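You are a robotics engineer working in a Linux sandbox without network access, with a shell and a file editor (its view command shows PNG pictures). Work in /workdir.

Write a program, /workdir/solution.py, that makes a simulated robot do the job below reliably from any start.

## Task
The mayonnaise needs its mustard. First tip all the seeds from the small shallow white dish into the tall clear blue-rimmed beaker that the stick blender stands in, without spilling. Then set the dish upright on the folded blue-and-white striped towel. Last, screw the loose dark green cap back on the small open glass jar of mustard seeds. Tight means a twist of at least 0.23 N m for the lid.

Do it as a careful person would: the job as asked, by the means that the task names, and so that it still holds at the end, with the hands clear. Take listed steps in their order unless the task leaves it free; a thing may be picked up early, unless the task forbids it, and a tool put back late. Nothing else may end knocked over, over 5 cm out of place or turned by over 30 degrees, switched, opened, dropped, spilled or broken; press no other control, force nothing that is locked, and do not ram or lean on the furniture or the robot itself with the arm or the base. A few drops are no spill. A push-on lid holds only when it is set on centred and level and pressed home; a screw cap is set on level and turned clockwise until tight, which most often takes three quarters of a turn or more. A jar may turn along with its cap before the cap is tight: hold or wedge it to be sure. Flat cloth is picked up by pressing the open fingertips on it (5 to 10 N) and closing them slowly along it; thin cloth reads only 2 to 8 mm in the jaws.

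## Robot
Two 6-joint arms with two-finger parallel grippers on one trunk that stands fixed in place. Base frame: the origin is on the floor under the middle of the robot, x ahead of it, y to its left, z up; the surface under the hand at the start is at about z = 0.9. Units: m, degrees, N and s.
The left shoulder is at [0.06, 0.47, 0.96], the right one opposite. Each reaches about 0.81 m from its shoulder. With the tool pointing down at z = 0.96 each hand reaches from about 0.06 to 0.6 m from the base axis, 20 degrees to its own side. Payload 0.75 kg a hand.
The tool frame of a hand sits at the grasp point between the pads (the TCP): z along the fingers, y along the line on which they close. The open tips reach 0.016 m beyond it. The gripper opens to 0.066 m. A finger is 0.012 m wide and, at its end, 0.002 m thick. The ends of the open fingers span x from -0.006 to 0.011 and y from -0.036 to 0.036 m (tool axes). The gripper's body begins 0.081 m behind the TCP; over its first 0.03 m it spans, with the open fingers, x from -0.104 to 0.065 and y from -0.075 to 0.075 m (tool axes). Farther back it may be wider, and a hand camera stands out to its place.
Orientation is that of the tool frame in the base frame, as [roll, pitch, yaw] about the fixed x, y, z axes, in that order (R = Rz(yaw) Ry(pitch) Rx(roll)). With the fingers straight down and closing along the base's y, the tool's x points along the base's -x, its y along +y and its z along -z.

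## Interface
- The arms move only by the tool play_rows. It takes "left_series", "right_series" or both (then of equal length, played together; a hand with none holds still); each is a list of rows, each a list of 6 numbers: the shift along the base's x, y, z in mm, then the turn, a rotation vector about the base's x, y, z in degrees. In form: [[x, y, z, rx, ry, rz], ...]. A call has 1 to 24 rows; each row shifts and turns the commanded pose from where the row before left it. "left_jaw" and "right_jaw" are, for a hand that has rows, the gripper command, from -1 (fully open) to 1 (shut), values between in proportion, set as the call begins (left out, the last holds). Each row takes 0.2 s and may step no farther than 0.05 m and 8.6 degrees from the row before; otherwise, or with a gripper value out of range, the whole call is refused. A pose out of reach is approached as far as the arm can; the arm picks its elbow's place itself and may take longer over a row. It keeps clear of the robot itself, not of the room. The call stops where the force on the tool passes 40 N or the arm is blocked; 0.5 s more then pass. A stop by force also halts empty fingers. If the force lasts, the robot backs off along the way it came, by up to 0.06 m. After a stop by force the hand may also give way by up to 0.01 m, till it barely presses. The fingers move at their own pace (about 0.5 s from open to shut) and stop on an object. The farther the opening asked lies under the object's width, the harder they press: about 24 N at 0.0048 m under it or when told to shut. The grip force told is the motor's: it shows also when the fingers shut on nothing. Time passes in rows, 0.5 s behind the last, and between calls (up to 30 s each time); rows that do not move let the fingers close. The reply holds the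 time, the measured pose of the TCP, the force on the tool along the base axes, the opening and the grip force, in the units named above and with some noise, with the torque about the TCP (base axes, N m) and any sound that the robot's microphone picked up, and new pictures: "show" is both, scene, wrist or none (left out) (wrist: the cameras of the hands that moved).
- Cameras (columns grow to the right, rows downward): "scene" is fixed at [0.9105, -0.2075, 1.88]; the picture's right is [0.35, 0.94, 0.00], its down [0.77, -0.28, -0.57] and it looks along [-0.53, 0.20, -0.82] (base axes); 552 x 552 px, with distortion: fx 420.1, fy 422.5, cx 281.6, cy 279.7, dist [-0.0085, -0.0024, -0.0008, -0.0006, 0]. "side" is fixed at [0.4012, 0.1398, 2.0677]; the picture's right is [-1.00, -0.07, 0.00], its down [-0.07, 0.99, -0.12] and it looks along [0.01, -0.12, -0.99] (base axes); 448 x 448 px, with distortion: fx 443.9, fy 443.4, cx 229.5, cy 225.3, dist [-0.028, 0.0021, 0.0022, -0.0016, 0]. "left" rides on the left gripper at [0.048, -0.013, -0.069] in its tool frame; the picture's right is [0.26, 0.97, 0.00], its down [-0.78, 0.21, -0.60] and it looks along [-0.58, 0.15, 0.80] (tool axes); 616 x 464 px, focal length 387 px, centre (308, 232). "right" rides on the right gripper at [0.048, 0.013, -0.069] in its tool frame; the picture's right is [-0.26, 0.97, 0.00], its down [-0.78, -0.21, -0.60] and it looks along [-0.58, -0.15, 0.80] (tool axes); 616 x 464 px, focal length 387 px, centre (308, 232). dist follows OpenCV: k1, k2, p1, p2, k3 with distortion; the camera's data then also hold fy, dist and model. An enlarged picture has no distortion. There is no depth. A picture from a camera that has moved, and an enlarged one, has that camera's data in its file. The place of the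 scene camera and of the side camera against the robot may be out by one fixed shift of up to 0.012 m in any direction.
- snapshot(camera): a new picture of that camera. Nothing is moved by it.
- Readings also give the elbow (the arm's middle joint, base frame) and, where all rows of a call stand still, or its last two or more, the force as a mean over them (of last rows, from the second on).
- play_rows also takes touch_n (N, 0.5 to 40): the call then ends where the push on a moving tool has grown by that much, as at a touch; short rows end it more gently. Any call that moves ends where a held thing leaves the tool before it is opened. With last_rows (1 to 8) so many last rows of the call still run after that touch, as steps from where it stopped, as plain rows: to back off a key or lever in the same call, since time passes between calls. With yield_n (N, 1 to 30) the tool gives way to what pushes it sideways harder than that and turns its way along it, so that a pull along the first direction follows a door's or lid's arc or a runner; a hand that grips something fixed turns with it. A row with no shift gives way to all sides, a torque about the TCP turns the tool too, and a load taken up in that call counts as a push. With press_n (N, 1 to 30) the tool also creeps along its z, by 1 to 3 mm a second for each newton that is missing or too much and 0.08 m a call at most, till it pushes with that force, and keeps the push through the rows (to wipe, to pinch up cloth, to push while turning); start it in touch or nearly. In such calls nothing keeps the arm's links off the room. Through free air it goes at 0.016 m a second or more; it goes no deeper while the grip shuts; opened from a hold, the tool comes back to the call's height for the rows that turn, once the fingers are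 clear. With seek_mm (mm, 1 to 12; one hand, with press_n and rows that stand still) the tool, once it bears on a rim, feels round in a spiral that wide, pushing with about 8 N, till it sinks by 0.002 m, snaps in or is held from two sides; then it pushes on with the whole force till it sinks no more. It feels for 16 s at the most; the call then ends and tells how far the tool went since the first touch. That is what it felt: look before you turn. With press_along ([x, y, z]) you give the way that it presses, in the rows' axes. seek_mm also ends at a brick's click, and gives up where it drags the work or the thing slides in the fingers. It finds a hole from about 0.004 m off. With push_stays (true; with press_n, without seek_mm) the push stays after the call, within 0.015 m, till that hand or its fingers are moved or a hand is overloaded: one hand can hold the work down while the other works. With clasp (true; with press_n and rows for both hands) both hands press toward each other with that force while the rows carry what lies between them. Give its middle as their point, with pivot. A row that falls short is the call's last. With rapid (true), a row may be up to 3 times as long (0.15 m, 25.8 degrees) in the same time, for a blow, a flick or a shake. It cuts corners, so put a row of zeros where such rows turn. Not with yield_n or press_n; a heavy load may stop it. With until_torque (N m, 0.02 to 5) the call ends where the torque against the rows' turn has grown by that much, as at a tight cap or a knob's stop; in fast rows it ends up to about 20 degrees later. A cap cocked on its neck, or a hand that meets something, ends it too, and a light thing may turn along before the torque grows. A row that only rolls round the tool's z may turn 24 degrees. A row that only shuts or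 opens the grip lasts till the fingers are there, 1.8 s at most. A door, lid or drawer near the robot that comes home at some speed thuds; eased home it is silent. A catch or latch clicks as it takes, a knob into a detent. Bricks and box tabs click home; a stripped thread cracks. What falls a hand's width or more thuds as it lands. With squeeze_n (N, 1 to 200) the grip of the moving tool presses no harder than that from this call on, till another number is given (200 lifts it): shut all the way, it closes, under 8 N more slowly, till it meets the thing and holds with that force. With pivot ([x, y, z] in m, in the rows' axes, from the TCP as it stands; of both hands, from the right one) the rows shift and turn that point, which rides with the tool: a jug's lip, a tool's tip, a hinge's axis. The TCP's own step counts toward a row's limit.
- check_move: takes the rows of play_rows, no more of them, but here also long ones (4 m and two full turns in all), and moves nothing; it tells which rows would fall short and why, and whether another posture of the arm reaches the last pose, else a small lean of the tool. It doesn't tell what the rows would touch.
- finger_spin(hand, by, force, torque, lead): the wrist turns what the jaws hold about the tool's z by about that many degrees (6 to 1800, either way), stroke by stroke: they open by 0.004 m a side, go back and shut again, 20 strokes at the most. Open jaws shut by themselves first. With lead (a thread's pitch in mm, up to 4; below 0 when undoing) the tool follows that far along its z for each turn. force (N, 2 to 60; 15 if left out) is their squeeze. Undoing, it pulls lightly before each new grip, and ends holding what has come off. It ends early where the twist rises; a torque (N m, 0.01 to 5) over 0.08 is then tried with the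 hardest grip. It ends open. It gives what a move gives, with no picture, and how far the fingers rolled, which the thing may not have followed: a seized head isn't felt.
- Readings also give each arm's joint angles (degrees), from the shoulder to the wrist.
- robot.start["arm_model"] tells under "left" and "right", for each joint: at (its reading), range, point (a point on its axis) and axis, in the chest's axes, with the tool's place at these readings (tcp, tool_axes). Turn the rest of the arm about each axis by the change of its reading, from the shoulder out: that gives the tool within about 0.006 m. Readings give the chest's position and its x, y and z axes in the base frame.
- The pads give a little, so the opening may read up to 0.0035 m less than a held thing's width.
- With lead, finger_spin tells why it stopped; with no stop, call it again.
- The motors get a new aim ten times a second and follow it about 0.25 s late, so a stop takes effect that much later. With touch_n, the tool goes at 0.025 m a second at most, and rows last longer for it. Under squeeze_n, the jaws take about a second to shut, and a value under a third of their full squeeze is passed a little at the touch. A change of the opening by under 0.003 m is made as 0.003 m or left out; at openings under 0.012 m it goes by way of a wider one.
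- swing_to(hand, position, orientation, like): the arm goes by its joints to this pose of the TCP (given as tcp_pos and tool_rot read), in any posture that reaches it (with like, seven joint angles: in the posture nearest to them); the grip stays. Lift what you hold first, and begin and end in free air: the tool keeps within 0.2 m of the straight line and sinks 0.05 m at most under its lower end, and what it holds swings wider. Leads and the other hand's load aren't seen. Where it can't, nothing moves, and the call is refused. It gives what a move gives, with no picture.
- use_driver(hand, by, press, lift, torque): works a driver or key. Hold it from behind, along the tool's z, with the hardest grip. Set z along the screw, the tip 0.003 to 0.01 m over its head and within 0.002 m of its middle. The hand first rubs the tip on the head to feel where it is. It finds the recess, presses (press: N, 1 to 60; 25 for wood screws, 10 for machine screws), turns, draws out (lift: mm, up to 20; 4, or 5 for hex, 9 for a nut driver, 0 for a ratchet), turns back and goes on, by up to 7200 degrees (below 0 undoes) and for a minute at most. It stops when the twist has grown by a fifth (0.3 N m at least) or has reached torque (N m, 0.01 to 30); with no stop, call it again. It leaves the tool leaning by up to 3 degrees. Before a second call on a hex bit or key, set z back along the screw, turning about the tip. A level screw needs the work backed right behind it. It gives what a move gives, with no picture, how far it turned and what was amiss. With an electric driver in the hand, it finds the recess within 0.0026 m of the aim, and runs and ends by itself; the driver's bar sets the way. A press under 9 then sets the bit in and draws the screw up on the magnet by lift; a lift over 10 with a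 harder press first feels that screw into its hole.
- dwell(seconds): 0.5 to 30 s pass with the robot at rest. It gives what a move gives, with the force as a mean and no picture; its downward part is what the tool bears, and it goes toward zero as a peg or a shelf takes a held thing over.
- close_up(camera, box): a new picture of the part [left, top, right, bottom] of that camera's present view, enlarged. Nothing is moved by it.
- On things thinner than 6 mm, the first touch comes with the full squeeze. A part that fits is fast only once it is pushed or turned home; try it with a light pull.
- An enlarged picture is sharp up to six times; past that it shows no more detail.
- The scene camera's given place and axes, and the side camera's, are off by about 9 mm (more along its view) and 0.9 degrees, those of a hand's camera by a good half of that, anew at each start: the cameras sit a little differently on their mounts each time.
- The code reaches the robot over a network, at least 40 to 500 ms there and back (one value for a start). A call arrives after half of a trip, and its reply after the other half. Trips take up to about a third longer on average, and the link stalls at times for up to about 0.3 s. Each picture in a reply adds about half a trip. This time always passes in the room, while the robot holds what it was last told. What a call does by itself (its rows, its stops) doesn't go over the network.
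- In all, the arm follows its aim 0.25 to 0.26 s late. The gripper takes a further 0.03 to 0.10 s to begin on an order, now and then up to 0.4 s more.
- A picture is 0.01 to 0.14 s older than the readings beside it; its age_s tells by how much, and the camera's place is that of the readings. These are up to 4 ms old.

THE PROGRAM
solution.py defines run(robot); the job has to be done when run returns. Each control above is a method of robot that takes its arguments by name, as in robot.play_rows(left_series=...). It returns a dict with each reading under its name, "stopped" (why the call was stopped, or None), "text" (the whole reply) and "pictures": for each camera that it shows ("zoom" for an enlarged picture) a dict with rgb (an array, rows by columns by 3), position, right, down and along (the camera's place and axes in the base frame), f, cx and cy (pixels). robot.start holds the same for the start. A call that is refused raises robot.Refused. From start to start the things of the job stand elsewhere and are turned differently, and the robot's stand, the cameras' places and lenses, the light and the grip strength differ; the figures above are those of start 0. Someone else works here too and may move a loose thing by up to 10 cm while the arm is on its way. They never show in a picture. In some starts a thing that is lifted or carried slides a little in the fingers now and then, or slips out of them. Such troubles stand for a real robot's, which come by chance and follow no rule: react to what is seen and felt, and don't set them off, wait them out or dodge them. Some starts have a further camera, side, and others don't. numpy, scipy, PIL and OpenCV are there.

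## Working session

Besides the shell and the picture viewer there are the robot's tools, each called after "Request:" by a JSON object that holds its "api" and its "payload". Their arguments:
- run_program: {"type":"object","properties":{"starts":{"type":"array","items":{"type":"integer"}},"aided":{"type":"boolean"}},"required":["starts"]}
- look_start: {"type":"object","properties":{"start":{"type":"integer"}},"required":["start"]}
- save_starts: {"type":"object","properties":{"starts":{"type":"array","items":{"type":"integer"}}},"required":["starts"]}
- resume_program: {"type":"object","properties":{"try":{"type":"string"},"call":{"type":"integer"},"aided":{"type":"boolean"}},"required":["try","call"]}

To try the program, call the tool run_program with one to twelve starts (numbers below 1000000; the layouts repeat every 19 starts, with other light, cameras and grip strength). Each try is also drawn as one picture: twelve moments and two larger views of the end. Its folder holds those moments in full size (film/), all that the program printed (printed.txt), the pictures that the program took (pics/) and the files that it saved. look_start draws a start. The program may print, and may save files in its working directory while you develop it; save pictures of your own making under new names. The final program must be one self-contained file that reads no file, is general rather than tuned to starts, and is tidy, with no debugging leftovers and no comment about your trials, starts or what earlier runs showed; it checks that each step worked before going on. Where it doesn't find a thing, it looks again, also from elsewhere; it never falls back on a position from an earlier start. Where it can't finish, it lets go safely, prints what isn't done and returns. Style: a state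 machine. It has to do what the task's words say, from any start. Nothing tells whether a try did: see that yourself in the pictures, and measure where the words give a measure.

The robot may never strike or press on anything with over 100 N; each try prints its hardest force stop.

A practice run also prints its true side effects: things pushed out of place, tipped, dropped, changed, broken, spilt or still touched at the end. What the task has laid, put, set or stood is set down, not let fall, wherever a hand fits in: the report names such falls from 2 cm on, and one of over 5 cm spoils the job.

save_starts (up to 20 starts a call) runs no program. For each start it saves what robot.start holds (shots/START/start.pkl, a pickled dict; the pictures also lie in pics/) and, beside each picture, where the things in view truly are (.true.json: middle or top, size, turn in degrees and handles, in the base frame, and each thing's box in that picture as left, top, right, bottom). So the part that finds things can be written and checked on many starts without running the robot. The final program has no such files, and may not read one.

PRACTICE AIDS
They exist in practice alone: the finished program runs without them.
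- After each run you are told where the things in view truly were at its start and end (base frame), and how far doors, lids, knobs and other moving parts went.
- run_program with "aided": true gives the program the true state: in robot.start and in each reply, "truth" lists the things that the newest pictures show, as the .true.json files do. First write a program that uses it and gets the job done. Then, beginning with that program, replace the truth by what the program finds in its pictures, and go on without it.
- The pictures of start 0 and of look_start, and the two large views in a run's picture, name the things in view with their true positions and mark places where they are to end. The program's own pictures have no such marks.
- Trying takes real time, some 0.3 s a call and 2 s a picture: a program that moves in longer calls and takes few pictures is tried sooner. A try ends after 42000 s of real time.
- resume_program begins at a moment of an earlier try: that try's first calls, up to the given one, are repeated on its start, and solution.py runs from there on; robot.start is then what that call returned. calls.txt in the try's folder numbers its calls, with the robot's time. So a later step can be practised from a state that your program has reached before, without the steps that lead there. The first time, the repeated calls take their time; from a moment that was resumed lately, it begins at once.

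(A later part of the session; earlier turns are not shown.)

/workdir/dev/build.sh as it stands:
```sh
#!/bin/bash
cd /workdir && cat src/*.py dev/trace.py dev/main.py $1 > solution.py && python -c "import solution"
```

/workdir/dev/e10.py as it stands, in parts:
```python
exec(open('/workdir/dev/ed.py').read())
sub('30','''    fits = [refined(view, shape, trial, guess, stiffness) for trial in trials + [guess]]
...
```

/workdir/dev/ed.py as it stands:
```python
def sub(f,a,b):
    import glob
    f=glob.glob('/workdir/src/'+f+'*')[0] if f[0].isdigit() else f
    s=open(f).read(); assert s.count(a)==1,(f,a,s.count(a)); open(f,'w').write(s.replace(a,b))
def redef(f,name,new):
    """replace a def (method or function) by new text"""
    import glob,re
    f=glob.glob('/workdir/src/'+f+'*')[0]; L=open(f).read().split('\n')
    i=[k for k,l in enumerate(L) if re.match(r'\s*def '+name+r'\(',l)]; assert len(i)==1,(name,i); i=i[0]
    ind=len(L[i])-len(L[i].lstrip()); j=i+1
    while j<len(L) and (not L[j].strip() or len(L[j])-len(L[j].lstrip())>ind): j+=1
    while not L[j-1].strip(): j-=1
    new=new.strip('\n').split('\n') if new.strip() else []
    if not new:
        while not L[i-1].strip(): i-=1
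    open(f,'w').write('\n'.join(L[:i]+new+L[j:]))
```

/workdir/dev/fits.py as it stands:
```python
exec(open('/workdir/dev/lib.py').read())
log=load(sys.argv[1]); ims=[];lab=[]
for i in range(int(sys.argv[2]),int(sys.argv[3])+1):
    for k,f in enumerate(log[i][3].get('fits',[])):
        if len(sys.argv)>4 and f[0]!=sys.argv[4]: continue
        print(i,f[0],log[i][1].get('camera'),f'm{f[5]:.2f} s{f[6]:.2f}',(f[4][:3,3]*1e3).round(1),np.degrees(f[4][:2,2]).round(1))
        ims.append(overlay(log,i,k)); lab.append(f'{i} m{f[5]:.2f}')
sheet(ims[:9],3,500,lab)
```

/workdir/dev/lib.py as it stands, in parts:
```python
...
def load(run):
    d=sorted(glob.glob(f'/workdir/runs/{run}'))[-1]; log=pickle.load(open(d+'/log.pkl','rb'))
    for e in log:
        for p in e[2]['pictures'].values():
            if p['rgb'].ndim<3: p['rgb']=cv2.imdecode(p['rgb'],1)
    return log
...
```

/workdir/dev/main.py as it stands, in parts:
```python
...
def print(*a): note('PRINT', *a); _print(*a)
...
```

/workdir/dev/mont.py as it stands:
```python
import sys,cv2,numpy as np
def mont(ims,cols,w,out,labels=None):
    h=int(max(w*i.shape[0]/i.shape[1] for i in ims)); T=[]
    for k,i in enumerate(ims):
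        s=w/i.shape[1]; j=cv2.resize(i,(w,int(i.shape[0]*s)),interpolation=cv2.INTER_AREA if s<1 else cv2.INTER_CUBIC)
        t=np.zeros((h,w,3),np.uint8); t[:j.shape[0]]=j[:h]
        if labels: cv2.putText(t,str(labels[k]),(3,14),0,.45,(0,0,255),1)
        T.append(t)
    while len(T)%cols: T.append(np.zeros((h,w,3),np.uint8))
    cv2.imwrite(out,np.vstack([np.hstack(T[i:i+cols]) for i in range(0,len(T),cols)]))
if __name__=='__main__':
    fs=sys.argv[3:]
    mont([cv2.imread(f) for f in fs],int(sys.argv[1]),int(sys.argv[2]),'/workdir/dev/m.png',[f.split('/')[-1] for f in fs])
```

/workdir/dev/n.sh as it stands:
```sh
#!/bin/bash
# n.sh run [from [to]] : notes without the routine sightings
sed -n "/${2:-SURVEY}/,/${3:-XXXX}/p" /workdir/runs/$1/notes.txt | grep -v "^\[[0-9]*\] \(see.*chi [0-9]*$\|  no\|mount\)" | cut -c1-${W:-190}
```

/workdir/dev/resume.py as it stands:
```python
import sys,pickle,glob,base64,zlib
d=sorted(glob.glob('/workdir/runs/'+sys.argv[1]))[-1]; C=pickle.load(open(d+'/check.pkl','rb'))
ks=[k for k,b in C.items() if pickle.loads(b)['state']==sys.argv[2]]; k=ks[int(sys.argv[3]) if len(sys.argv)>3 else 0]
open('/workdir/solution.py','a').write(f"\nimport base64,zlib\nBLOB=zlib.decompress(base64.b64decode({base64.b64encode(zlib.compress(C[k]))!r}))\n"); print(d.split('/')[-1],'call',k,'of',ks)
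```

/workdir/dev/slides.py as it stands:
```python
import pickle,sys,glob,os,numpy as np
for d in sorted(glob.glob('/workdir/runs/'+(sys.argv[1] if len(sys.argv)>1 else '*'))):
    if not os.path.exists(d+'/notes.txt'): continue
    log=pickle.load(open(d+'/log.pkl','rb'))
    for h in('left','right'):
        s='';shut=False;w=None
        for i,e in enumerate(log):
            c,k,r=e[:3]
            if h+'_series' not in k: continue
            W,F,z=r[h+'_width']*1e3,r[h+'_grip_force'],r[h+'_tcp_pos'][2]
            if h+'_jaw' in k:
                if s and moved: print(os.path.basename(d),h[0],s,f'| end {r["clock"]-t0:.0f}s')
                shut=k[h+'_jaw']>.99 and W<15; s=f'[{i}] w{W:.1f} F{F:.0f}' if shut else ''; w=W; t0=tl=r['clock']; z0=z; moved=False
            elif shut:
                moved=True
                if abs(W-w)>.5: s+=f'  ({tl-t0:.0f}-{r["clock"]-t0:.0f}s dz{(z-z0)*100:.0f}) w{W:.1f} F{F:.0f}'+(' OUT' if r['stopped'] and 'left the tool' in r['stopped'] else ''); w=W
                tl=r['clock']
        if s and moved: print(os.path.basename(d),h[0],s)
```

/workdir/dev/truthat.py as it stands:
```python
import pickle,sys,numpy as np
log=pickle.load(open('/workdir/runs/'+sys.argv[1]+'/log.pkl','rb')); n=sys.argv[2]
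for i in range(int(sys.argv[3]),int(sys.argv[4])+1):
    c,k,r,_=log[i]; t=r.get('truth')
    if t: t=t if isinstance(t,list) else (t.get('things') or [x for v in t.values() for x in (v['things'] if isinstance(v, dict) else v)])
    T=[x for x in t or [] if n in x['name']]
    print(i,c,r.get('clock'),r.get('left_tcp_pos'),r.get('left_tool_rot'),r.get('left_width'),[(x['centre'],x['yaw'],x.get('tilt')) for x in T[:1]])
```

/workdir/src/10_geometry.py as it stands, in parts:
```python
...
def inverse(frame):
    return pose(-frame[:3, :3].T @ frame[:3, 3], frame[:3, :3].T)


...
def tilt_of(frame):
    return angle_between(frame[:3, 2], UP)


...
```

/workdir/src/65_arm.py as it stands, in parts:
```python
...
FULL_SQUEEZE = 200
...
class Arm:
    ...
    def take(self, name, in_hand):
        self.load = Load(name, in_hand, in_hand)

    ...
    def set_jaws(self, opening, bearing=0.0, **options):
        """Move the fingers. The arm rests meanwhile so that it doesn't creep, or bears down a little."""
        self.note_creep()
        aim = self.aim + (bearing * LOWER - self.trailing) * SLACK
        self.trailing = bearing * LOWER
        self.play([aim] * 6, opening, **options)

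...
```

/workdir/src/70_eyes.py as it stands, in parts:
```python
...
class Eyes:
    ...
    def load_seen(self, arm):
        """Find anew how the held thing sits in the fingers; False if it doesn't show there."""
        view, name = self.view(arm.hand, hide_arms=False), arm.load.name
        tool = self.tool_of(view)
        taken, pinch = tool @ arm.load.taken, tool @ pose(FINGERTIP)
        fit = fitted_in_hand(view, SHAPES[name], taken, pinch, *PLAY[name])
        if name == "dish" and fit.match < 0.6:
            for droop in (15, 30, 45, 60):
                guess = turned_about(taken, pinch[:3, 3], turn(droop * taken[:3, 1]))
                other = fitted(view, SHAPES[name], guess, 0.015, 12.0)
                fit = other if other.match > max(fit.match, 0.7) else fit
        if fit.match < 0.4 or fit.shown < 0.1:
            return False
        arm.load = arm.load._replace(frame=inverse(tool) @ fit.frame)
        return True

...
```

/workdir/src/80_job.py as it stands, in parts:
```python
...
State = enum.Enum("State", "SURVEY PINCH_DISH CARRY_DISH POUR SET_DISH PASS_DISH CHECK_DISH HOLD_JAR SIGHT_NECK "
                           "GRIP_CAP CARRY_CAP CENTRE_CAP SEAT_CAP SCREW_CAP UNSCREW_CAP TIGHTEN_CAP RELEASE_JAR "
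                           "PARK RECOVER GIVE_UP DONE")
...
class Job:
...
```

```bash
cd /workdir && cat dev/lib.py dev/trace.py; cat src/35_handcam.py; python dev/slides.py '0[12]*' 2>&1 | grep '(' | tail -30
```

```text
import glob,sys,pickle,json
sys.path.insert(0,'/workdir/dev')
for _f in sorted(glob.glob('/workdir/src/*.py')): exec(compile(open(_f).read(),_f,'exec'))
from mont import mont
np.set_printoptions(precision=4,suppress=True,linewidth=200)
def rpose(r,h): return pose(r[h+'_tcp_pos'],Rotation.from_euler('xyz',r[h+'_tool_rot'],degrees=True).as_matrix())
def truth(s):
    T={}
    for f in glob.glob(f'/workdir/shots/{s%19}/pics/*.true.json'):
        for t in json.load(open(f))['things']: T[t['name']]=t
    return {k:np.array(T[n]['centre'][:2]+[.9]) for k,n in NAMES.items()}
NAMES=dict(dish='dish of mustard seeds',jar='mustard seed jar',cap='lid',beaker='blending beaker',towel='folded tea towel')
def hand_view(r,h,mount,key=None):
    t=rpose(r,h); v=View(r['pictures'][key or h],h); v.frame=t@mount; hide_fingers(v,h,t,r[h+'_width']); v.rgb=r['pictures'][key or h]['rgb']; return v
def mount_of(log,h):
    r=log[0][2]; nom=inverse(rpose(r,h))@View(r['pictures'][h]).given
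    sh=[(View(r['pictures'][h]),r[h+'_width']) for t,k,r in log if t in('start','width','home','over') and h in r['pictures'] and r[h+'_width']>.045]
    return camera_mount(h,nom,sh)
def draw(v,rgb,shape,frame,size=None):
    pts,n,e=shape.outline(v,frame); u=v.project(apply(frame,pts)); c=(u.min(0)+u.max(0))/2; q=max(np.ptp(u,axis=0))*.6; k=(size or 300)/2/q
    M=np.array([[k,0,-(c[0]-q)*k],[0,k,-(c[1]-q)*k]]); im=cv2.warpAffine(rgb[...,::-1].copy(),M,(size or 300,)*2,flags=cv2.INTER_CUBIC)
    for p,ee in zip(u[::2]*k+M[:,2],e[::2]): cv2.circle(im,(int(p[0]*16),int(p[1]*16)),14,(0,0,255) if ee<2 else (0,255,0),-1,cv2.LINE_AA,4)
    return im
def load(run):
    d=sorted(glob.glob(f'/workdir/runs/{run}'))[-1]; log=pickle.load(open(d+'/log.pkl','rb'))
    for e in log:
        for p in e[2]['pictures'].values():
            if p['rgb'].ndim<3: p['rgb']=cv2.imdecode(p['rgb'],1)
    return log
def sheet(ims,cols,width,labels=None):
    out=[]
    H=int(width*max(i.shape[0]/i.shape[1] for i in ims))+1
    for k,i in enumerate(ims):
        i=cv2.resize(np.ascontiguousarray(i[...,::-1]),(width,int(width*i.shape[0]/i.shape[1])),interpolation=cv2.INTER_AREA); i=np.pad(i,((0,H-i.shape[0]),(0,0),(0,0)))
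        if labels: cv2.putText(i,str(labels[k]),(3,14),0,.5,(0,0,255),1,cv2.LINE_AA)
        out.append(i)
    while len(out)%cols: out.append(out[0]*0)
    cv2.imwrite('/workdir/dev/m.png',np.vstack([np.hstack(out[i:i+cols]) for i in range(0,len(out),cols)]))
def pics(log,idx): return [list(log[i][2]['pictures'].values())[0]['rgb'] for i in idx]
def overlay(log,i,k=-1,mask=True):
    e=log[i]; p=list(e[2]['pictures'].values())[0]; im=p['rgb'].copy()
    if 'fits' not in e[3]: return im
    n,vf,g,a,fr,m,s=e[3]['fits'][k]; v=View(p); v.frame=vf
    if mask:
        free=cv2.imdecode(e[3]['free'],0); im[cv2.Canny(free,50,100)>0]=(0,255,255)
    pts,_,ed=SHAPES[n].outline(v,fr)
    for u,ee in zip(v.project(apply(fr,pts))[::2],ed[::2]): cv2.circle(im,tuple(np.clip(u,-999,9999).astype(int).tolist()),2,(255,0,0) if ee<2 else (0,200,0),-1)
    return im
def logged_view(log,i,k=0):
    e=log[i]; c,p=list(e[2]['pictures'].items())[0]; v=View(p,e[1].get('camera')); v.frame=e[3]['fits'][k][1]; v.free=cv2.imdecode(e[3]['free'],0).astype(np.float32)/255; v.rgb=p['rgb']; return v,e[3]['fits'][k][2]
def job_at(run,state,n=0):
    C=pickle.load(open(sorted(glob.glob('/workdir/runs/'+run))[-1]+'/check.pkl','rb')); d=[x for x in map(pickle.loads,C.values()) if x['state']==state][n]
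    j=Job.__new__(Job); j.link=Link.__new__(Link); j.link.readings=d['readings']; j.world=World(); j.world.__dict__.update(d['world']); j.__dict__.update(d['job'])
    j.arms={h:Arm(h,j.link,j.world) for h in HANDS}; j.left,j.right=j.arms['left'],j.arms['right']
    for h,a in j.arms.items(): a.__dict__.update(d['arms'][h]); a.load=a.load and Load(*a.load)
    j.eyes=Eyes.__new__(Eyes); j.eyes.__dict__.update(d['eyes'],link=j.link,world=j.world,arms=j.arms); j.dish_arm=j.arms[d['dish_arm']]; return j

# ---- development tracing (not part of the final program) ----
import pickle, time, traceback
np.set_printoptions(precision=4, suppress=True, linewidth=200)
NAMES = dict(dish='dish of mustard seeds', jar='mustard seed jar', cap='lid', beaker='blending beaker', towel='folded tea towel')
LOG, TRUE, NOTES = [], {}, []
def note(*a):
    NOTES.append(f'[{len(LOG)-1}] ' + ' '.join(f'{x:.3f}' if isinstance(x, (float, np.floating)) else str(x) for x in a))
def _truth(r):
    t = r.get('truth')
    if t:
        if isinstance(t, dict):
            t = t.get('things') or [x for v in t.values() for x in (v['things'] if isinstance(v, dict) else v)]
        for x in t:
            for k, n in NAMES.items():
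                if x['name'] == n: TRUE[k] = x
_init = Link.__init__
def _i(self, robot):
    _init(self, robot); LOG.append(['start', {}, robot.start, {}]); _truth(robot.start)
Link.__init__ = _i
_call = Link.call
def _c(self, control, **k):
    r = _call(self, control, **k); LOG.append([control, k, r, {}]); _truth(r)
    if r.get('stopped'): note('STOPPED', control, r['stopped'])
    for line in r['text'].split('\n'):
        if 'sound' in line or 'heard' in line: note('SOUND', line)
    return r
Link.call = _c
def finish():
    for e in LOG:
        e[2] = dict(e[2]); e[2]['pictures'] = {c: dict(p, rgb=cv2.imencode('.png', np.asarray(p['rgb']))[1]) for c, p in (e[2].get('pictures') or {}).items()}
    pickle.dump(LOG, open('log.pkl', 'wb')); open('notes.txt', 'w').write('\n'.join(NOTES) + '\n')
# --------------------------------------------------------------------------------------
# The hand cameras' true places on the tools, from the fingers' outlines
# --------------------------------------------------------------------------------------

# Corners along a finger's outline, in tool axes, with y counted outward from the jaw's face.
FINGER_OUTLINE = np.array([[12.65, 9.87, -4.0], [8.98, 0.31, 15.76], [-0.95, -0.12, 14.7],
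                           [-13.35, 3.28, -20.0]]) / 1000
FINGER_REACH = {"left": 0.0011, "right": -0.0011}


def finger_outline(hand, side, width):
    return (FINGER_OUTLINE + [0, width / 2, FINGER_REACH[hand]]) * [1, side, 1]


def hide_fingers(view, hand, tool, width):
    for side in (-1, 1):
        back, tip, heel, inner = view.project(apply(tool, finger_outline(hand, side, width)))
        outward, downward = 900 * unit(back - tip), 900 * unit(inner - heel)
        view.hide([tip + outward, tip, heel, heel + downward, heel + downward + outward])


def camera_mount(hand, nominal, shots):
    """The camera's pose in the tool frame from (view, opening) pairs, and the share of edges found."""
    spread = np.array([0.003, 0.003, 0.004, 0.3, 0.3, 0.3])
    shares = [np.linspace(0.08, 0.92, 14), np.linspace(0.25, 0.75, 6), np.linspace(0.08, 0.92, 20)]

    def outline(view, width, change):
        view.frame = nudged(nominal, change)
        pixels, normals = [], []
        for side in (-1, 1):
            corners = view.project(finger_outline(hand, side, width))
            for a, b, share in zip(corners, corners[1:], shares):
                pixels.append(a + share[:, None] * (b - a))
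                normals.append(np.tile(unit(b - a)[::-1] * [-side, side], (len(share), 1)))
        return np.vstack(pixels), np.vstack(normals)

    change = np.zeros(6)
    for reach in (55, 25, 8, 3):
        offsets, edges = np.arange(-reach, reach + 0.1, 0.5), []
        for view, width in shots:
            pixels, normals = outline(view, width, change)
            grey = across(blurred(view.grey, 0.8), pixels, normals, offsets)
            found, strength = peaks(np.gradient(grey, axis=1), offsets)
            edges.append((pixels + normals * found[:, None], strength > 0.035))

        def misses(scaled):
            result = [scaled]
            for (view, width), (targets, clear) in zip(shots, edges):
                pixels, normals = outline(view, width, scaled * spread)
                result.append(np.sum((pixels - targets) * normals, axis=1)[clear] / 0.5)
            return np.concatenate(result)

        solution = least_squares(misses, change / spread, loss="cauchy", f_scale=max(3, reach / 2))
        change = solution.x * spread
    return nudged(nominal, change), np.sum(np.abs(solution.fun[6:]) < 2) / (80 * len(shots))


016_start0 l [41] w6.7 F24  (8-10s dz18) w2.7 F17 | end 27s
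016_start0 l [81] w7.0 F24  (2-8s dz16) w3.8 F24 | end 43s
016_start0 r [123] w3.0 F24  (10-12s dz2) w2.4 F24 | end 16s
016_start3 l [42] w7.9 F32  (29-35s dz6) w2.6 F15 | end 45s
016_start4 l [71] w4.2 F30  (0-2s dz3) w3.6 F28 | end 44s
017_start0 l [38] w3.0 F18  (2-6s dz13) w0.0 F19 OUT | end 9s
017_start0 l [61] w6.7 F24  (8-12s dz21) w3.8 F24 | end 38s
017_start3 l [44] w7.2 F18  (0-2s dz2) w3.6 F6  (2-9s dz19) w2.9 F4  (19-25s dz23) w1.9 F33  (33-39s dz6) w0.0 F26 OUT | end 42s
018_start16 l [42] w9.7 F22  (0-2s dz2) w8.9 F22  (2-9s dz19) w15.9 F22 | end 12s
018_start16 l [302] w8.6 F22  (36-42s dz22) w2.7 F22  (59-64s dz6) w1.9 F22  (73-75s dz2) w0.0 F16 OUT | end 79s
018_start18 l [49] w9.9 F33  (12-19s dz23) w9.1 F33 | end 51s
018_start8 l [42] w9.4 F23  (2-10s dz19) w7.7 F24  (33-39s dz6) w6.6 F23  (45-47s dz2) w2.9 F23 | end 49s
020_start16 l [28] w9.5 F22  (0-3s dz3) w8.9 F22  (3-10s dz18) w2.4 F22 | end 49s
021_start39 l [47] w8.7 F29  (17-23s dz24) w2.5 F29 | end 62s
021_start39 r [94] w8.7 F28  (0-2s dz3) w8.1 F29  (2-7s dz7) w1.9 F29  (15-17s dz2) w2.5 F29  (17-19s dz2) w3.1 F29 | end 22s
021_start40 l [40] w9.0 F33  (32-39s dz6) w7.4 F33 | end 50s
021_start41 l [41] w9.8 F18  (20-26s dz24) w9.1 F17 | end 50s
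021_start42 l [40] w8.6 F26  (28-34s dz18) w7.2 F26 | end 47s
021_start42 r [80] w7.8 F26  (2-7s dz6) w3.6 F26 | end 15s
021_start44 l [47] w9.5 F33  (0-2s dz2) w8.7 F33 | end 47s
021_start46 l [47] w7.7 F32  (29-35s dz19) w6.8 F33  (35-42s dz6) w2.3 F33 | end 54s
021_start47 l [43] w9.2 F26  (2-10s dz19) w8.5 F25  (46-47s dz2) w7.4 F26 | end 51s
022_start40 l [39] w9.0 F32  (0-2s dz3) w2.3 F34  (18-24s dz23) w1.6 F34 | end 50s
022_start41 l [42] w9.5 F20  (46-48s dz2) w8.8 F20 | end 50s
023_start44 l [60] w9.9 F33  (0-2s dz1) w9.1 F33 | end 8s
024_start16 l [42] w9.2 F22  (2-9s dz19) w7.8 F22 | end 50s
024_start39 l [46] w9.6 F29  (2-10s dz18) w8.1 F29  (25-28s dz23) w7.1 F29  (28-34s dz18) w2.5 F29 | end 64s
024_start40 l [41] w9.4 F33  (18-24s dz23) w7.0 F33  (28-33s dz19) w2.0 F33 | end 50s
024_start41 l [42] w10.1 F20  (23-27s dz23) w9.5 F20 | end 48s
024_start46 l [80] w9.9 F33  (2-10s dz19) w2.0 F33 | end 57s
```

```bash
cd /workdir && python - <<'E'
exec(open('dev/ed.py').read())
sub('70','''        if name == "dish" and fit.match < 0.6:
            for droop''','''        if name == "dish" and fit.match < 0.6:
            for droop''')
E
python dev/fits.py 024_start46 50 54 2>&1 | tail -20; python - <<'E' 2>&1 | tail -30
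exec(open('/workdir/dev/lib.py').read())
log=load('024_start46')
for i in (45,50,52,54,82,87):
    print(i,[(round(f[5],2),round(f[6],2),round(tilt_of(f[4]))) for f in log[i][3]['fits']])
log=load('018_start16')
for i in range(40,56):
    e=log[i]; print(i,e[0],e[2].get('left_width'),[(round(f[5],2),round(f[6],2),round(tilt_of(f[4]))) for f in e[3].get('fits',[])])
E
cat src/30_outline.py
```

```text
50 dish left m0.41 s0.43 [ 560.   182.9 1092.7] [ 3.3 -1.7]
50 dish left m0.75 s0.48 [ 559.4  189.  1092.9] [2.9 6.3]
50 dish left m0.62 s0.53 [ 542.6  182.4 1093.2] [29.2 16.7]
50 dish left m0.56 s0.62 [ 546.2  166.5 1065. ] [41.6 30.3]
50 dish left m0.82 s0.61 [ 540.1  167.9 1090.8] [39.9 34.7]
52 dish left m0.35 s0.42 [ 560.6  181.6 1093.4] [ 3.1 -1.4]
52 dish left m0.71 s0.45 [ 562.   188.6 1090.9] [-1.2  5.3]
52 dish left m0.63 s0.59 [ 553.1  176.7 1078.3] [20.  21.1]
52 dish left m0.64 s0.56 [ 548.5  171.1 1079. ] [28.8 28.6]
52 dish left m0.77 s0.61 [ 542.1  167.2 1089.1] [38.8 34.3]
54 dish left m0.54 s0.47 [429.  444.4 975.1] [ 0.4 -0.4]
54 dish left m0.79 s0.53 [429.2 448.2 973.8] [-8.2  6.7]
54 dish left m0.62 s0.63 [423.9 432.5 955. ] [14.9 31.8]
54 dish left m0.67 s0.54 [424.4 433.4 965.1] [ 9.4 30.4]
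54 dish left m0.86 s0.59 [414.3 423.9 977.3] [24.6 44.7]
45 [(np.float64(0.46), np.float64(0.55), 4), (np.float64(0.86), np.float64(0.48), 2), (np.float64(0.62), np.float64(0.6), 45), (np.float64(0.66), np.float64(0.62), 44), (np.float64(0.85), np.float64(0.64), 64)]
50 [(np.float64(0.41), np.float64(0.43), 4), (np.float64(0.75), np.float64(0.48), 7), (np.float64(0.62), np.float64(0.53), 36), (np.float64(0.56), np.float64(0.62), 64), (np.float64(0.82), np.float64(0.61), 67)]
52 [(np.float64(0.35), np.float64(0.42), 3), (np.float64(0.71), np.float64(0.45), 5), (np.float64(0.63), np.float64(0.59), 31), (np.float64(0.64), np.float64(0.56), 45), (np.float64(0.77), np.float64(0.61), 65)]
54 [(np.float64(0.54), np.float64(0.47), 1), (np.float64(0.79), np.float64(0.53), 11), (np.float64(0.62), np.float64(0.63), 38), (np.float64(0.67), np.float64(0.54), 34), (np.float64(0.86), np.float64(0.59), 63)]
82 [(np.float64(0.86), np.float64(0.52), 2)]
87 [(np.float64(0.66), np.float64(0.32), 1)]
40 play_rows 0.0108 []
41 play_rows 0.0127 []
42 play_rows 0.0097 []
43 play_rows 0.0089 []
44 snapshot None [(np.float64(0.8), np.float64(0.64), 4)]
45 snapshot None []
46 close_up None [(np.float64(0.81), np.float64(1.0), 0)]
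47 play_rows 0.0159 []
48 play_rows 0.0159 []
49 play_rows 0.0359 []
50 play_rows 0.0359 []
51 play_rows 0.0359 []
52 play_rows 0.0659 []
53 play_rows 0.0659 []
54 snapshot None [(np.float64(0.38), np.float64(1.0), 1), (np.float64(0.64), np.float64(0.93), 3)]
55 snapshot None []
# --------------------------------------------------------------------------------------
# Outline fitting: the pose of a round thing of known size from one picture
# --------------------------------------------------------------------------------------


class Edge(enum.IntEnum):
    OUTER = 0       # the outermost edge of any colour
    TEAL = 1        # dark green inside
    AMBER = 2       # mustard-coloured inside
    BRIGHTER = 3    # brighter outside than inside
    DARKER = 4      # darker outside than inside
    BLUE_LINE = 5   # a thin blue line


class Shape:
    """A solid of revolution: convex parts as (profile, edge), lines as (radius, height, edge, arc)."""

    def __init__(self, radius, height, parts=(), lines=(), is_amber=False):
        self.radius, self.height, self.lines, self.is_amber = radius, height, lines, is_amber
        self.parts = [(np.vstack([ring(r, z, 72) for r, z in profile]), edge) for profile, edge in parts]

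    def body(self, frame, count=24):
        return apply(frame, np.vstack([ring(self.radius, z, count) for z in (0, self.height)]))

    def outline(self, view, frame):
        """Points of the outline in the thing's own frame, their normals in the picture, their edges."""
        spacing = self.radius / 14 * view.scale_at(frame[:3, 3])
        hulls, pieces = [], []
        for cloud, _ in self.parts:
            pixels = view.project(apply(frame, cloud)).astype(np.float32)
            order = cv2.convexHull(pixels, returnPoints=False).ravel()
            order = np.r_[order, order[0]]
            hulls.append((cloud[order], pixels[order]))
        for (corners, pixels), (_, edge) in zip(hulls, self.parts):
            steps = np.diff(pixels, axis=0)
            lengths = np.r_[0, np.cumsum(norm(steps))]
            at = np.linspace(0, lengths[-1], int(np.clip(lengths[-1] / spacing, 30, 200)), endpoint=False)
            points = np.column_stack([np.interp(at, lengths, c) for c in corners.T])
            normals = unit(steps[np.searchsorted(lengths[:-1], at, "right") - 1])[:, ::-1] * [1, -1]
            others = [hull for _, hull in hulls if hull is not pixels]
            bare = [all(cv2.pointPolygonTest(hull, tuple(p), False) < 0 for hull in others)
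                    for p in view.project(apply(frame, points))]
            pieces.append((points[bare], normals[bare], edge))
        eye = apply(inverse(frame), view.frame[:3, 3])
        for radius, height, edge, arc in self.lines:
            points = ring(radius, height, 80)
            pixels = view.project(apply(frame, points))
            normals = unit(np.roll(pixels, -1, 0) - np.roll(pixels, 1, 0))[:, ::-1] * [1, -1]
            normals *= np.sign(np.sum(normals * (pixels - pixels.mean(0))))
            facing = points[:, :2] @ eye[:2] / radius - radius > 0.1 * norm(eye)
            shown = {"all": np.full(80, True), "top": np.full(80, eye[2] > height), "near": facing,
                     "near top": facing & (eye[2] > height)}[arc]
            pieces.append((points[shown], normals[shown], edge))
        return (np.vstack([p for p, _, _ in pieces]), np.vstack([n for _, n, _ in pieces]),
                np.concatenate([np.full(len(p), edge) for p, _, edge in pieces]))


def edge_channel(view, edge):
    """The channel that grows outward across this kind of edge, and a slope that counts as clear."""
    if edge == Edge.TEAL:
        return view.colour[..., 0] - np.maximum(view.teal, 0), 0.025
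    if edge == Edge.AMBER:
        return -np.maximum(view.amber, 0), 0.015
    if edge == Edge.BRIGHTER:
        return view.grey, 0.008
    return -view.grey, 0.006


def edge_field(view, edge, sigma):
    """Two layers whose mix, by an outline's normal, tells how well the edge shows at each pixel."""
    def slopes(image):
        image = 1.3 * (blurred(image, sigma) - blurred(image, 4 * sigma))
        return cv2.Sobel(image, -1, 1, 0) * sigma / 8, cv2.Sobel(image, -1, 0, 1) * sigma / 8

    if edge == Edge.BLUE_LINE:
        line = np.tanh((blurred(view.blue, sigma) - blurred(view.blue, 6 * sigma)) / 0.04)
        return line, 0 * line
    if edge == Edge.OUTER:
        gx, gy = slopes(view.colour)
        power = (gx * gx + gy * gy).mean(2) + 0.008 ** 2
        return (gx * gx - gy * gy).mean(2) / power, (2 * gx * gy).mean(2) / power
    channel, clear = edge_channel(view, edge)
    gx, gy = slopes(channel)
    power = np.hypot(gx, gy) + clear
    return gx / power, gy / power


def edge_mix(edge, normal):
    if edge == Edge.BLUE_LINE:
        return 1.0, 0.0
    if edge == Edge.OUTER:
        return normal[0] ** 2 - normal[1] ** 2, 2 * normal[0] * normal[1]
    return normal


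def edge_response(view, edge, pixels, normals, offsets, millimetre):
    """How clearly the edge shows at each offset along each normal; 1 is just clear."""
    def smooth(values, sigma):
        return gaussian_filter1d(values, sigma / (offsets[1] - offsets[0]), axis=1, mode="nearest")

    if edge == Edge.BLUE_LINE:
        blue = across(view.blue, pixels, normals, offsets)
        return (smooth(blue, max(1.0 * millimetre, 0.7)) - smooth(blue, max(3 * millimetre, 2))) / 0.012
    sigma = max(0.6, (0.4 if edge == Edge.BRIGHTER else 0.15) * millimetre)
    channel, clear = (view.colour, 0.008) if edge == Edge.OUTER else edge_channel(view, edge)
    slope = np.gradient(smooth(across(channel, pixels, normals, offsets), sigma), offsets, axis=1)
    slope *= max(sigma, 1.0) / clear
    if edge != Edge.OUTER:
        return slope
    strength = np.sqrt((slope ** 2).mean(2))
    first, last = (np.array([1.2 + 1.5 * sigma, 3.5 + 3 * sigma]) / (offsets[1] - offsets[0])).astype(int)
    padded = np.pad(strength, ((0, 0), (0, last)), mode="edge")
    beyond = np.max([padded[:, k:k + len(offsets)] for k in range(first, last + 1)], axis=0)
    return strength / (0.7 + 0.6 * beyond)


class Fit:
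    """A fitted pose with the share of the outline that is in view and the share of that which matches."""

    def __init__(self, frame, match, shown, information):
        self.frame, self.match, self.shown, self.information = frame, match, shown, information
        self.place, self.axis = frame[:3, 3], frame[:3, 2]


def best_of(fits):
    return max(fits, key=lambda fit: fit.match * fit.shown ** 0.3)


def refined(view, shape, frame, prior, stiffness, reaches=(3.0, 2.0, 1.2, 0.7, 0.7)):
    """Pull the outline onto the edges nearby; reaches are in millimetres at the thing."""
    millimetre = view.scale_at(apply(frame, shape.height * 0.7 * UP)) / 1000
    probes = np.diag([1e-4] * 3 + [0.05] * 3)
    for reach in reaches:
        reach = max(reach * millimetre, 1.5 * reach + 0.5)
        offsets = np.arange(-2 * reach - 3, 2 * reach + 8, 0.5)
        points, normals, edges = shape.outline(view, frame)
        pixels = view.project(apply(frame, points))
        found, strength = np.zeros((2, len(points)))
        for edge in np.unique(edges):
            these = edges == edge
            response = edge_response(view, edge, pixels[these], normals[these], offsets, millimetre)
            crest = (response >= np.roll(response, 1, 1)) & (response >= np.roll(response, -1, 1))
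            merit = crest * np.sqrt(np.maximum(response, 0)) * np.exp(-0.5 * (offsets / reach) ** 2)
            beside = np.abs(offsets - offsets[merit.argmax(1), None]) < 0.6
            found[these], strength[these] = peaks(response * beside, offsets)
        targets = pixels + normals * found[:, None]
        free = sampled(view.free, pixels) > 0.5
        trust = free * np.clip(strength - 0.5, 0, 1)

        def misses(trial):
            return np.sum((view.project(apply(trial, points)) - targets) * normals, axis=1)

        for _ in range(3):
            miss = misses(frame)
            slopes = np.column_stack([(misses(nudged(frame, p)) - miss) / p.sum() for p in probes])
            weights = trust / (1 + (miss / (0.5 * reach)) ** 2) ** 2 / max(1.5, 0.6 * millimetre) ** 2
            information = slopes.T @ (slopes * weights[:, None])
            pull = slopes.T @ (weights * miss) + stiffness @ change_between(prior, frame)
            frame = nudged(frame, -np.linalg.solve(information + stiffness, pull))
    close = np.abs(misses(frame)) < max(0.9, shape.radius * 22 * millimetre)
    votes = trust * close
    if shape.is_amber:
        # An outline that cuts through the jar's filling has taken the label's edge for the jar's.
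        filling = across(view.amber - 0.42 * view.grey, pixels, normals, np.linspace(-2, 2 + millimetre, 5)) > 0
        votes = votes - 2.0 * free * filling.all(1)
    return Fit(frame, votes.sum() / max(free.sum(), 1), free.mean(), information)


def fitted(view, shape, guess, doubt=0.02, lean=4.0):
    """The best pose of the shape within about doubt (m) and lean (degrees) of the guess."""
    eye = view.frame[:3, 3]
    middle = apply(guess, shape.height * 0.7 * UP)
    scale = view.scale_at(middle)
    stride = max(1, int(round(scale * shape.radius / 30)))
    reach = int(np.clip(doubt * scale / stride, 4, 60))
    pad = 2 * reach + 1
    fields = {}
    for edge in np.unique(shape.outline(view, guess)[2]):
        layers = edge_field(view, edge, max(1.0, 0.0003 * scale))
        fields[edge] = [np.pad(blurred(f * view.free, stride)[::stride, ::stride], pad) for f in layers]
    sight = unit(middle - eye)
    sideways = unit(np.cross(sight, guess[:3, 2] + 1e-3 * X))
    depths = max(1, round(min(doubt / norm(middle - eye), 0.25) / 0.05))
    leans = 5.0 * np.arange(-int(lean / 4), int(lean / 4) + 1)
    candidates = []
    for depth, nod, roll in itertools.product(range(-depths, depths + 1), leans, leans):
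        trial = turned_about(guess, middle, turn(nod * sideways + roll * sight))
        trial = shifted(trial, (middle - eye) * (1.05 ** depth - 1))
        points, normals, edges = shape.outline(view, trial)
        cells = np.round(view.project(apply(trial, points)) / stride).astype(int) + pad - reach
        score = np.zeros((pad, pad), np.float32)
        for (u, v), normal, edge in zip(cells.tolist(), normals.tolist(), edges.tolist()):
            for layer, weight in zip(fields.get(edge, ()), edge_mix(edge, normal)):
                if 0 <= u <= layer.shape[1] - pad and 0 <= v <= layer.shape[0] - pad:
                    score += weight * layer[v:v + pad, u:u + pad]
        shift = (np.array(np.unravel_index(score.argmax(), score.shape))[::-1] - reach) * stride
        aside = (view.rays(view.project(middle) + shift) - sight) * norm(middle - eye) * 1.05 ** depth
        candidates.append((score.max() / len(points), depth, shifted(trial, aside)))
    candidates.sort(key=lambda candidate: -candidate[0])
    order = [depth for _, depth, _ in candidates]
    trials = [trial for i, (_, depth, trial) in enumerate(candidates) if i < 3 or i == order.index(depth)]
    stiffness = np.diag(np.array([doubt] * 3 + [lean] * 3) ** -2.0)
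    return best_of(refined(view, shape, trial, guess, stiffness) for trial in trials + [guess])


def fitted_in_hand(view, shape, taken, pinch, play, rocking):
    """The best pose of a held shape. Since it was taken it can only have slid and swung between the fingers."""
    axes, lever = pinch[:3, :3].T, taken[:3, 3] - pinch[:3, 3]
    slides = np.hstack([axes, 0 * axes]) * np.c_[[0.002, play, 0.002]]
    swings = np.hstack([np.radians(np.cross(axes, lever)), axes]) * np.c_[[rocking, 4.0, rocking]]
    sinking = np.r_[-0.005 * unit(taken[:3, 2] - axes[1] * (axes[1] @ taken[:3, 2])), 0, 0, 0]
    ways = np.vstack([slides, swings, sinking])
    stiffness = 4 * np.linalg.inv(ways.T @ ways)
    starts = [sunk * sinking + aside * slides[1] for sunk in range(4) for aside in (-1.5, 0, 1.5)]
    starts += [sinking + swung * swings[1] for swung in (-2.5, 2.5)]
    fits = [refined(view, shape, nudged(taken, start), taken, stiffness) for start in starts]

    def merit(fit):
        change = change_between(taken, fit.frame)
        return fit.match - 0.001 * change @ stiffness @ change

    return max(fits, key=merit)


def foot_at_height(view, fit, level, z):
    """Where the fitted thing stands if its foot is at height z and its axis shows truly at that level over it."""
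    return view.at_height(view.project(apply(fit.frame, level * UP)), z + level) - level * UP


SHAPES = {
    "cap": Shape(0.0195, 0.018, [([(0.01936, 0.0), (0.0186, 0.0165), (0.0176, 0.018)], Edge.TEAL)],
                 [(0.018, 0.0168, Edge.DARKER, "near top")]),
    "dish": Shape(0.0425, 0.03, [([(0.0236, 0.0), (0.0327, 0.008), (0.0392, 0.017), (0.0425, 0.0275),
                                   (0.0415, 0.0294)], Edge.OUTER)],
                  [(0.0398, 0.0296, Edge.BRIGHTER, "top")]),
    "jar": Shape(0.0215, 0.1, [([(0.0197, 0.0), (0.0216, 0.003), (0.0214, 0.073), (0.0194, 0.078)], Edge.OUTER),
                               ([(0.0175, 0.08), (0.0171, 0.0985), (0.0163, 0.0998)], Edge.OUTER)],
                 [(0.0211, 0.0039, Edge.AMBER, "near")], is_amber=True),
    "beaker": Shape(0.053, 0.154, lines=[(0.0519, 0.153, Edge.BLUE_LINE, "all")]),
}
```

```bash
cd /workdir && cat > dev/e12.py <<'E'

DISH_SQUEEZE = 7
def _close_on(arm, name, frame):
    arm.set_jaws(0, squeeze_n=2)
    arm.set_jaws(arm.width + 0.002, squeeze_n=FULL_SQUEEZE)
    arm.set_jaws(0, squeeze_n=DISH_SQUEEZE)
    arm.take(name, inverse(arm.tool) @ frame)
Job.close_on = staticmethod(_close_on)
def _stop(self): return State.DONE
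Job.hold_jar = _stop
E
dev/build.sh dev/e12.py && python dev/resume.py 024_start46 PINCH_DISH 1
```

```text
024_start46 call 66 of [29, 66]
```

Request:
{"api": "resume_program", "payload": {"try": "024_start46", "call": 66, "aided": true}}

```text
start 46: the program ran to its end; ended at 331 s after 94 calls; force stops 0; side effects: none; picture: runs/025_start46/film.png
truly, at the start (base frame, m): dish of mustard seeds middle [0.493, 0.084, 0.915], turned 0.0 degrees; blending beaker middle [0.643, 0.228, 0.977], turned -90.0 degrees; folded tea towel middle [0.375, -0.107, 0.908], turned 155.0 degrees; mustard seed jar middle [0.337, 0.128, 0.95], turned 21.0 degrees; lid middle [0.42, 0.2, 0.909], turned -90.0 degrees; double base unit drawer middle [0.478, -0.337, 0.778], slid to 0.0 (shut 0.0, open 0.475); top drawer middle [0.479, 0.315, 0.78], slid to 0.0 (shut 0.0, open 0.475)
truly, at the end (base frame, m): dish of mustard seeds middle [0.374, -0.108, 0.932], turned 51.0 degrees; blending beaker middle [0.644, 0.225, 0.977], turned -88.0 degrees; folded tea towel middle [0.375, -0.107, 0.908], turned 155.0 degrees; mustard seed jar middle [0.337, 0.128, 0.95], turned 21.0 degrees; lid middle [0.42, 0.2, 0.909], turned -90.0 degrees; double base unit drawer middle [0.478, -0.337, 0.778], slid to 0.0 (shut 0.0, open 0.475)
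truly, parts that move: double base unit drawer slides from 0 (shut) to 475 (open) mm: 0 at the start, 0 to 0 on the way, 0 at the end; top drawer slides from 0 (shut) to 475 (open) mm: 0 at the start, 0 to 0 on the way, 0 at the end; blender turbo key slides from 0 (shut) to 2 (open) mm: -0 at the start, -0 to -0 on the way, -0 at the end; blender on key slides from 0 (shut) to 2 (open) mm: -0 at the start, -0 to -0 on the way, -0 at the end; speed dial turns from 0 (shut) to 160 (open) degrees: 0 at the start, 0 to 0 on the way, 0 at the end; socket switch turns from -9 (shut) to 9 (open) degrees: 9 at the start, 9 to 9 on the way, 9 at the end; second drawer slides from 0 (shut) to 475 (open) mm: 0 at the start, 0 to 0 on the way, 0 at the end; kitchen scale tare button slides from 0 (shut) to 2 (open) mm: -0 at the start, -0 to -0 on the way, -0 at the end
CARRY_DISH: the dish has slipped in the fingers
Done: tipping all the seeds into the beaker.
Done: setting the dish on the towel.
Not done: screwing the cap tight.
```

```bash
cd /workdir && dev/n.sh 025_start46 PINCH_DISH END 2>&1 | head -40; python dev/truthat.py 025_start46 dish 10 70 2>&1 | grep play_rows | cut -c1-150| tail -50
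```

```text
[0] ===== PINCH_DISH t 128.300
[6] line up dish
[18] held dish m0.82 s0.53 w10.3 F11 depth 15.8 [0.423 0.453 0.937] tilt 2 | [0.424, 0.456, 0.939] yaw 92 tilt 6
[18] ===== CARRY_DISH t 166.400
[23] held dish m0.76 s0.54 w15.1 F7 depth 35.4 [0.567 0.193 1.074] tilt 68 | [0.555, 0.198, 1.07] yaw 140 tilt 43
[23] PRINT CARRY_DISH: the dish has slipped in the fingers
[23] ===== RECOVER t 177.500
[25] held dish m0.78 s0.53 w15.1 F7 depth 17.7 [0.552 0.199 1.078] tilt 42 | [0.555, 0.198, 1.07] yaw 140 tilt 43
[27] held dish m0.66 s0.55 w14.6 F6 depth 13.9 [0.429 0.434 0.97 ] tilt 37 | [0.429, 0.434, 0.969] yaw 161 tilt 38
[40] ===== PINCH_DISH t 227.500
[46] line up dish
[55] held dish m0.93 s0.59 w10.6 F11 depth 18.7 [0.433 0.444 0.939] tilt 5 | [0.433, 0.444, 0.938] yaw 165 tilt 5
[55] ===== CARRY_DISH t 258.000
[60] held dish m0.69 s0.59 w10.4 F11 depth 15.9 [0.601 0.301 1.094] tilt 4 | [0.602, 0.301, 1.092] yaw 98 tilt 3
[63] ===== POUR t 268.600
[66] held dish m0.72 s0.59 w10.3 F11 depth 17.0 [0.64  0.276 1.114] tilt 52 | [0.641, 0.279, 1.113] yaw 111 tilt 54
[70] held dish m0.64 s0.61 w9.9 F5 depth 16.1 [0.597 0.304 1.093] tilt 4 | [0.598, 0.303, 1.09] yaw 99 tilt 1
[71] seeds left 0.000
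[71] ===== SET_DISH t 293.400
[72] held dish m0.63 s0.61 w9.9 F5 depth 16.2 [0.597 0.304 1.093] tilt 5 | [0.598, 0.303, 1.091] yaw 99 tilt 1
[75] held dish m0.89 s0.59 w8.6 F5 depth 16.0 [ 0.367 -0.107  0.973] tilt 2 | [0.371, -0.108, 0.969] yaw 51 tilt 3
[82] ===== CHECK_DISH t 314.400
[88] PRINT Done: tipping all the seeds into the beaker.
[88] PRINT Done: setting the dish on the towel.
[88] PRINT Not done: screwing the cap tight.
[91] END 
10 play_rows 151.5 [0.3957, 0.4791, 0.9527] [-154.7, -33.1, -131.4] 0.0221 [([0.43, 0.449, 0.915], 89.0, 0)]
12 play_rows 154.6 [0.4049, 0.4745, 0.9235] [-156.1, -33.5, -130.5] 0.0221 [([0.43, 0.449, 0.915], 89.0, 0)]
13 play_rows 157.4 [0.4051, 0.4741, 0.9235] [-155.8, -33.6, -130.7] 0.0112 [([0.433, 0.45, 0.916], 92.0, 2)]
14 play_rows 159.5 [0.4051, 0.4742, 0.9236] [-155.8, -33.6, -130.7] 0.0112 [([0.433, 0.45, 0.916], 92.0, 2)]
15 play_rows 161.6 [0.4053, 0.4743, 0.9237] [-155.8, -33.6, -130.7] 0.0131 [([0.433, 0.45, 0.915], 92.0, 0)]
16 play_rows 164.1 [0.4054, 0.4747, 0.9238] [-155.6, -33.5, -130.8] 0.0106 [([0.434, 0.451, 0.916], 93.0, 2)]
17 play_rows 166.4 [0.3958, 0.4802, 0.9499] [-155.6, -33.9, -130.4] 0.0103 [([0.424, 0.456, 0.939], 92.0, 6)]
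21 play_rows 174.4 [0.4831, 0.2811, 1.1127] [-155.9, -32.9, -90.1] 0.0149 [([0.51, 0.276, 1.076], 120.0, 43)]
22 play_rows 177.5 [0.5282, 0.1934, 1.1047] [-156.9, -32.2, -71.4] 0.0151 [([0.555, 0.198, 1.07], 140.0, 43)]
24 play_rows 182.0 [0.5284, 0.193, 1.1049] [-156.8, -32.2, -71.5] 0.0151 [([0.555, 0.198, 1.07], 140.0, 43)]
26 play_rows 190.6 [0.4029, 0.4201, 1.0023] [-156.6, -35.2, -49.7] 0.0146 [([0.429, 0.434, 0.969], 161.0, 38)]
28 play_rows 197.2 [0.4184, 0.4439, 0.9559] [-157.6, -34.2, -48.2] 0.0139 [([0.446, 0.459, 0.925], 163.0, 32)]
29 play_rows 199.1 [0.4209, 0.4425, 0.9621] [-156.9, -34.7, -49.0] 0.0139 [([0.449, 0.458, 0.931], 163.0, 32)]
30 play_rows 200.9 [0.4219, 0.4412, 0.9596] [-157.4, -34.8, -49.0] 0.0139 [([0.45, 0.456, 0.929], 163.0, 32)]
31 play_rows 203.0 [0.4223, 0.4417, 0.9599] [-157.1, -34.8, -49.1] 0.0139 [([0.45, 0.457, 0.929], 163.0, 32)]
32 play_rows 207.4 [0.4019, 0.4213, 0.9274] [-156.4, -34.4, -49.4] 0.0052 [([0.435, 0.445, 0.921], 165.0, 18)]
33 play_rows 210.0 [0.4029, 0.4187, 0.9239] [-157.0, -34.9, -48.9] 0.0074 [([0.433, 0.442, 0.924], 167.0, 26)]
34 play_rows 212.1 [0.4019, 0.4196, 0.9217] [-157.5, -34.6, -48.7] 0.0225 [([0.437, 0.446, 0.92], 168.0, 13)]
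35 play_rows 214.1 [0.4031, 0.4221, 0.9234] [-157.3, -34.8, -47.9] 0.0419 [([0.44, 0.449, 0.915], 169.0, 0)]
36 play_rows 216.6 [0.3935, 0.4096, 0.9525] [-158.6, -35.1, -49.0] 0.0425 [([0.44, 0.449, 0.915], 169.0, 0)]
37 play_rows 222.3 [0.3115, 0.4541, 1.1496] [-174.9, 1.5, -179.4] 0.0425 [([0.44, 0.449, 0.915], 169.0, 0)]
38 play_rows 223.7 [0.3078, 0.4565, 1.1552] [-175.1, 0.9, 178.0] 0.0425 [([0.44, 0.449, 0.915], 169.0, 0)]
39 play_rows 225.4 [0.3079, 0.4566, 1.1555] [-175.1, 0.9, 178.0] 0.0425 [([0.44, 0.449, 0.915], 169.0, 0)]
40 play_rows 227.5 [0.308, 0.4567, 1.1558] [-175.1, 1.0, 178.0] 0.0425 [([0.44, 0.449, 0.915], 169.0, 0)]
41 play_rows 229.6 [0.308, 0.4569, 1.156] [-175.0, 1.0, 178.1] 0.0655 [([0.44, 0.449, 0.915], 169.0, 0)]
42 play_rows 232.4 [0.3757, 0.4329, 1.0122] [-173.1, 9.0, -176.4] 0.0655 [([0.44, 0.449, 0.915], 169.0, 0)]
44 play_rows 239.2 [0.3996, 0.4344, 0.9656] [157.3, -30.2, 115.9] 0.0655 [([0.44, 0.449, 0.915], 169.0, 0)]
46 play_rows 242.0 [0.3998, 0.4348, 0.966] [157.4, -30.3, 115.8] 0.0214 [([0.44, 0.449, 0.915], 169.0, 0)]
47 play_rows 244.2 [0.3899, 0.4335, 0.9462] [156.7, -30.7, 116.4] 0.0214 [([0.44, 0.449, 0.915], 169.0, 0)]
49 play_rows 247.3 [0.3991, 0.4358, 0.9178] [156.6, -30.8, 116.4] 0.0214 [([0.44, 0.449, 0.915], 169.0, 0)]
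50 play_rows 249.4 [0.3995, 0.4362, 0.9181] [156.5, -30.9, 116.3] 0.0113 [([0.441, 0.446, 0.916], 165.0, 2)]
51 play_rows 251.6 [0.3996, 0.4362, 0.9181] [156.4, -30.9, 116.3] 0.0113 [([0.441, 0.446, 0.916], 164.0, 2)]
52 play_rows 253.6 [0.3997, 0.4365, 0.9181] [156.4, -30.9, 116.2] 0.0142 [([0.441, 0.446, 0.915], 165.0, 0)]
53 play_rows 255.7 [0.4001, 0.4367, 0.9183] [156.4, -31.0, 116.0] 0.0112 [([0.442, 0.446, 0.915], 164.0, 1)]
54 play_rows 258.0 [0.3913, 0.4344, 0.9443] [156.3, -31.2, 115.7] 0.0106 [([0.433, 0.444, 0.938], 165.0, 5)]
58 play_rows 265.9 [0.5094, 0.3704, 1.1038] [152.2, -25.7, 71.2] 0.0104 [([0.546, 0.349, 1.096], 120.0, 3)]
59 play_rows 268.6 [0.5772, 0.3339, 1.1008] [151.5, -25.4, 48.7] 0.0104 [([0.602, 0.301, 1.091], 98.0, 3)]
64 play_rows 275.6 [0.6112, 0.2978, 1.1334] [-155.2, -65.2, 5.7] 0.0104 [([0.64, 0.277, 1.113], 110.0, 54)]
65 play_rows 277.5 [0.6118, 0.2994, 1.1325] [-154.4, -65.3, 5.2] 0.0103 [([0.641, 0.278, 1.113], 111.0, 54)]
67 play_rows 284.0 [0.6028, 0.2489, 1.1498] [-76.8, -39.9, -55.9] 0.0103 [([0.631, 0.251, 1.128], -154.0, 101)]
68 play_rows 287.7 [0.6042, 0.2282, 1.1488] [-67.2, -26.5, -58.4] 0.0103 [([0.632, 0.237, 1.13], -125.0, 116)]
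69 play_rows 293.4 [0.5723, 0.3365, 1.0996] [151.7, -25.4, 49.2] 0.0099 [([0.598, 0.303, 1.09], 99.0, 1)]
```

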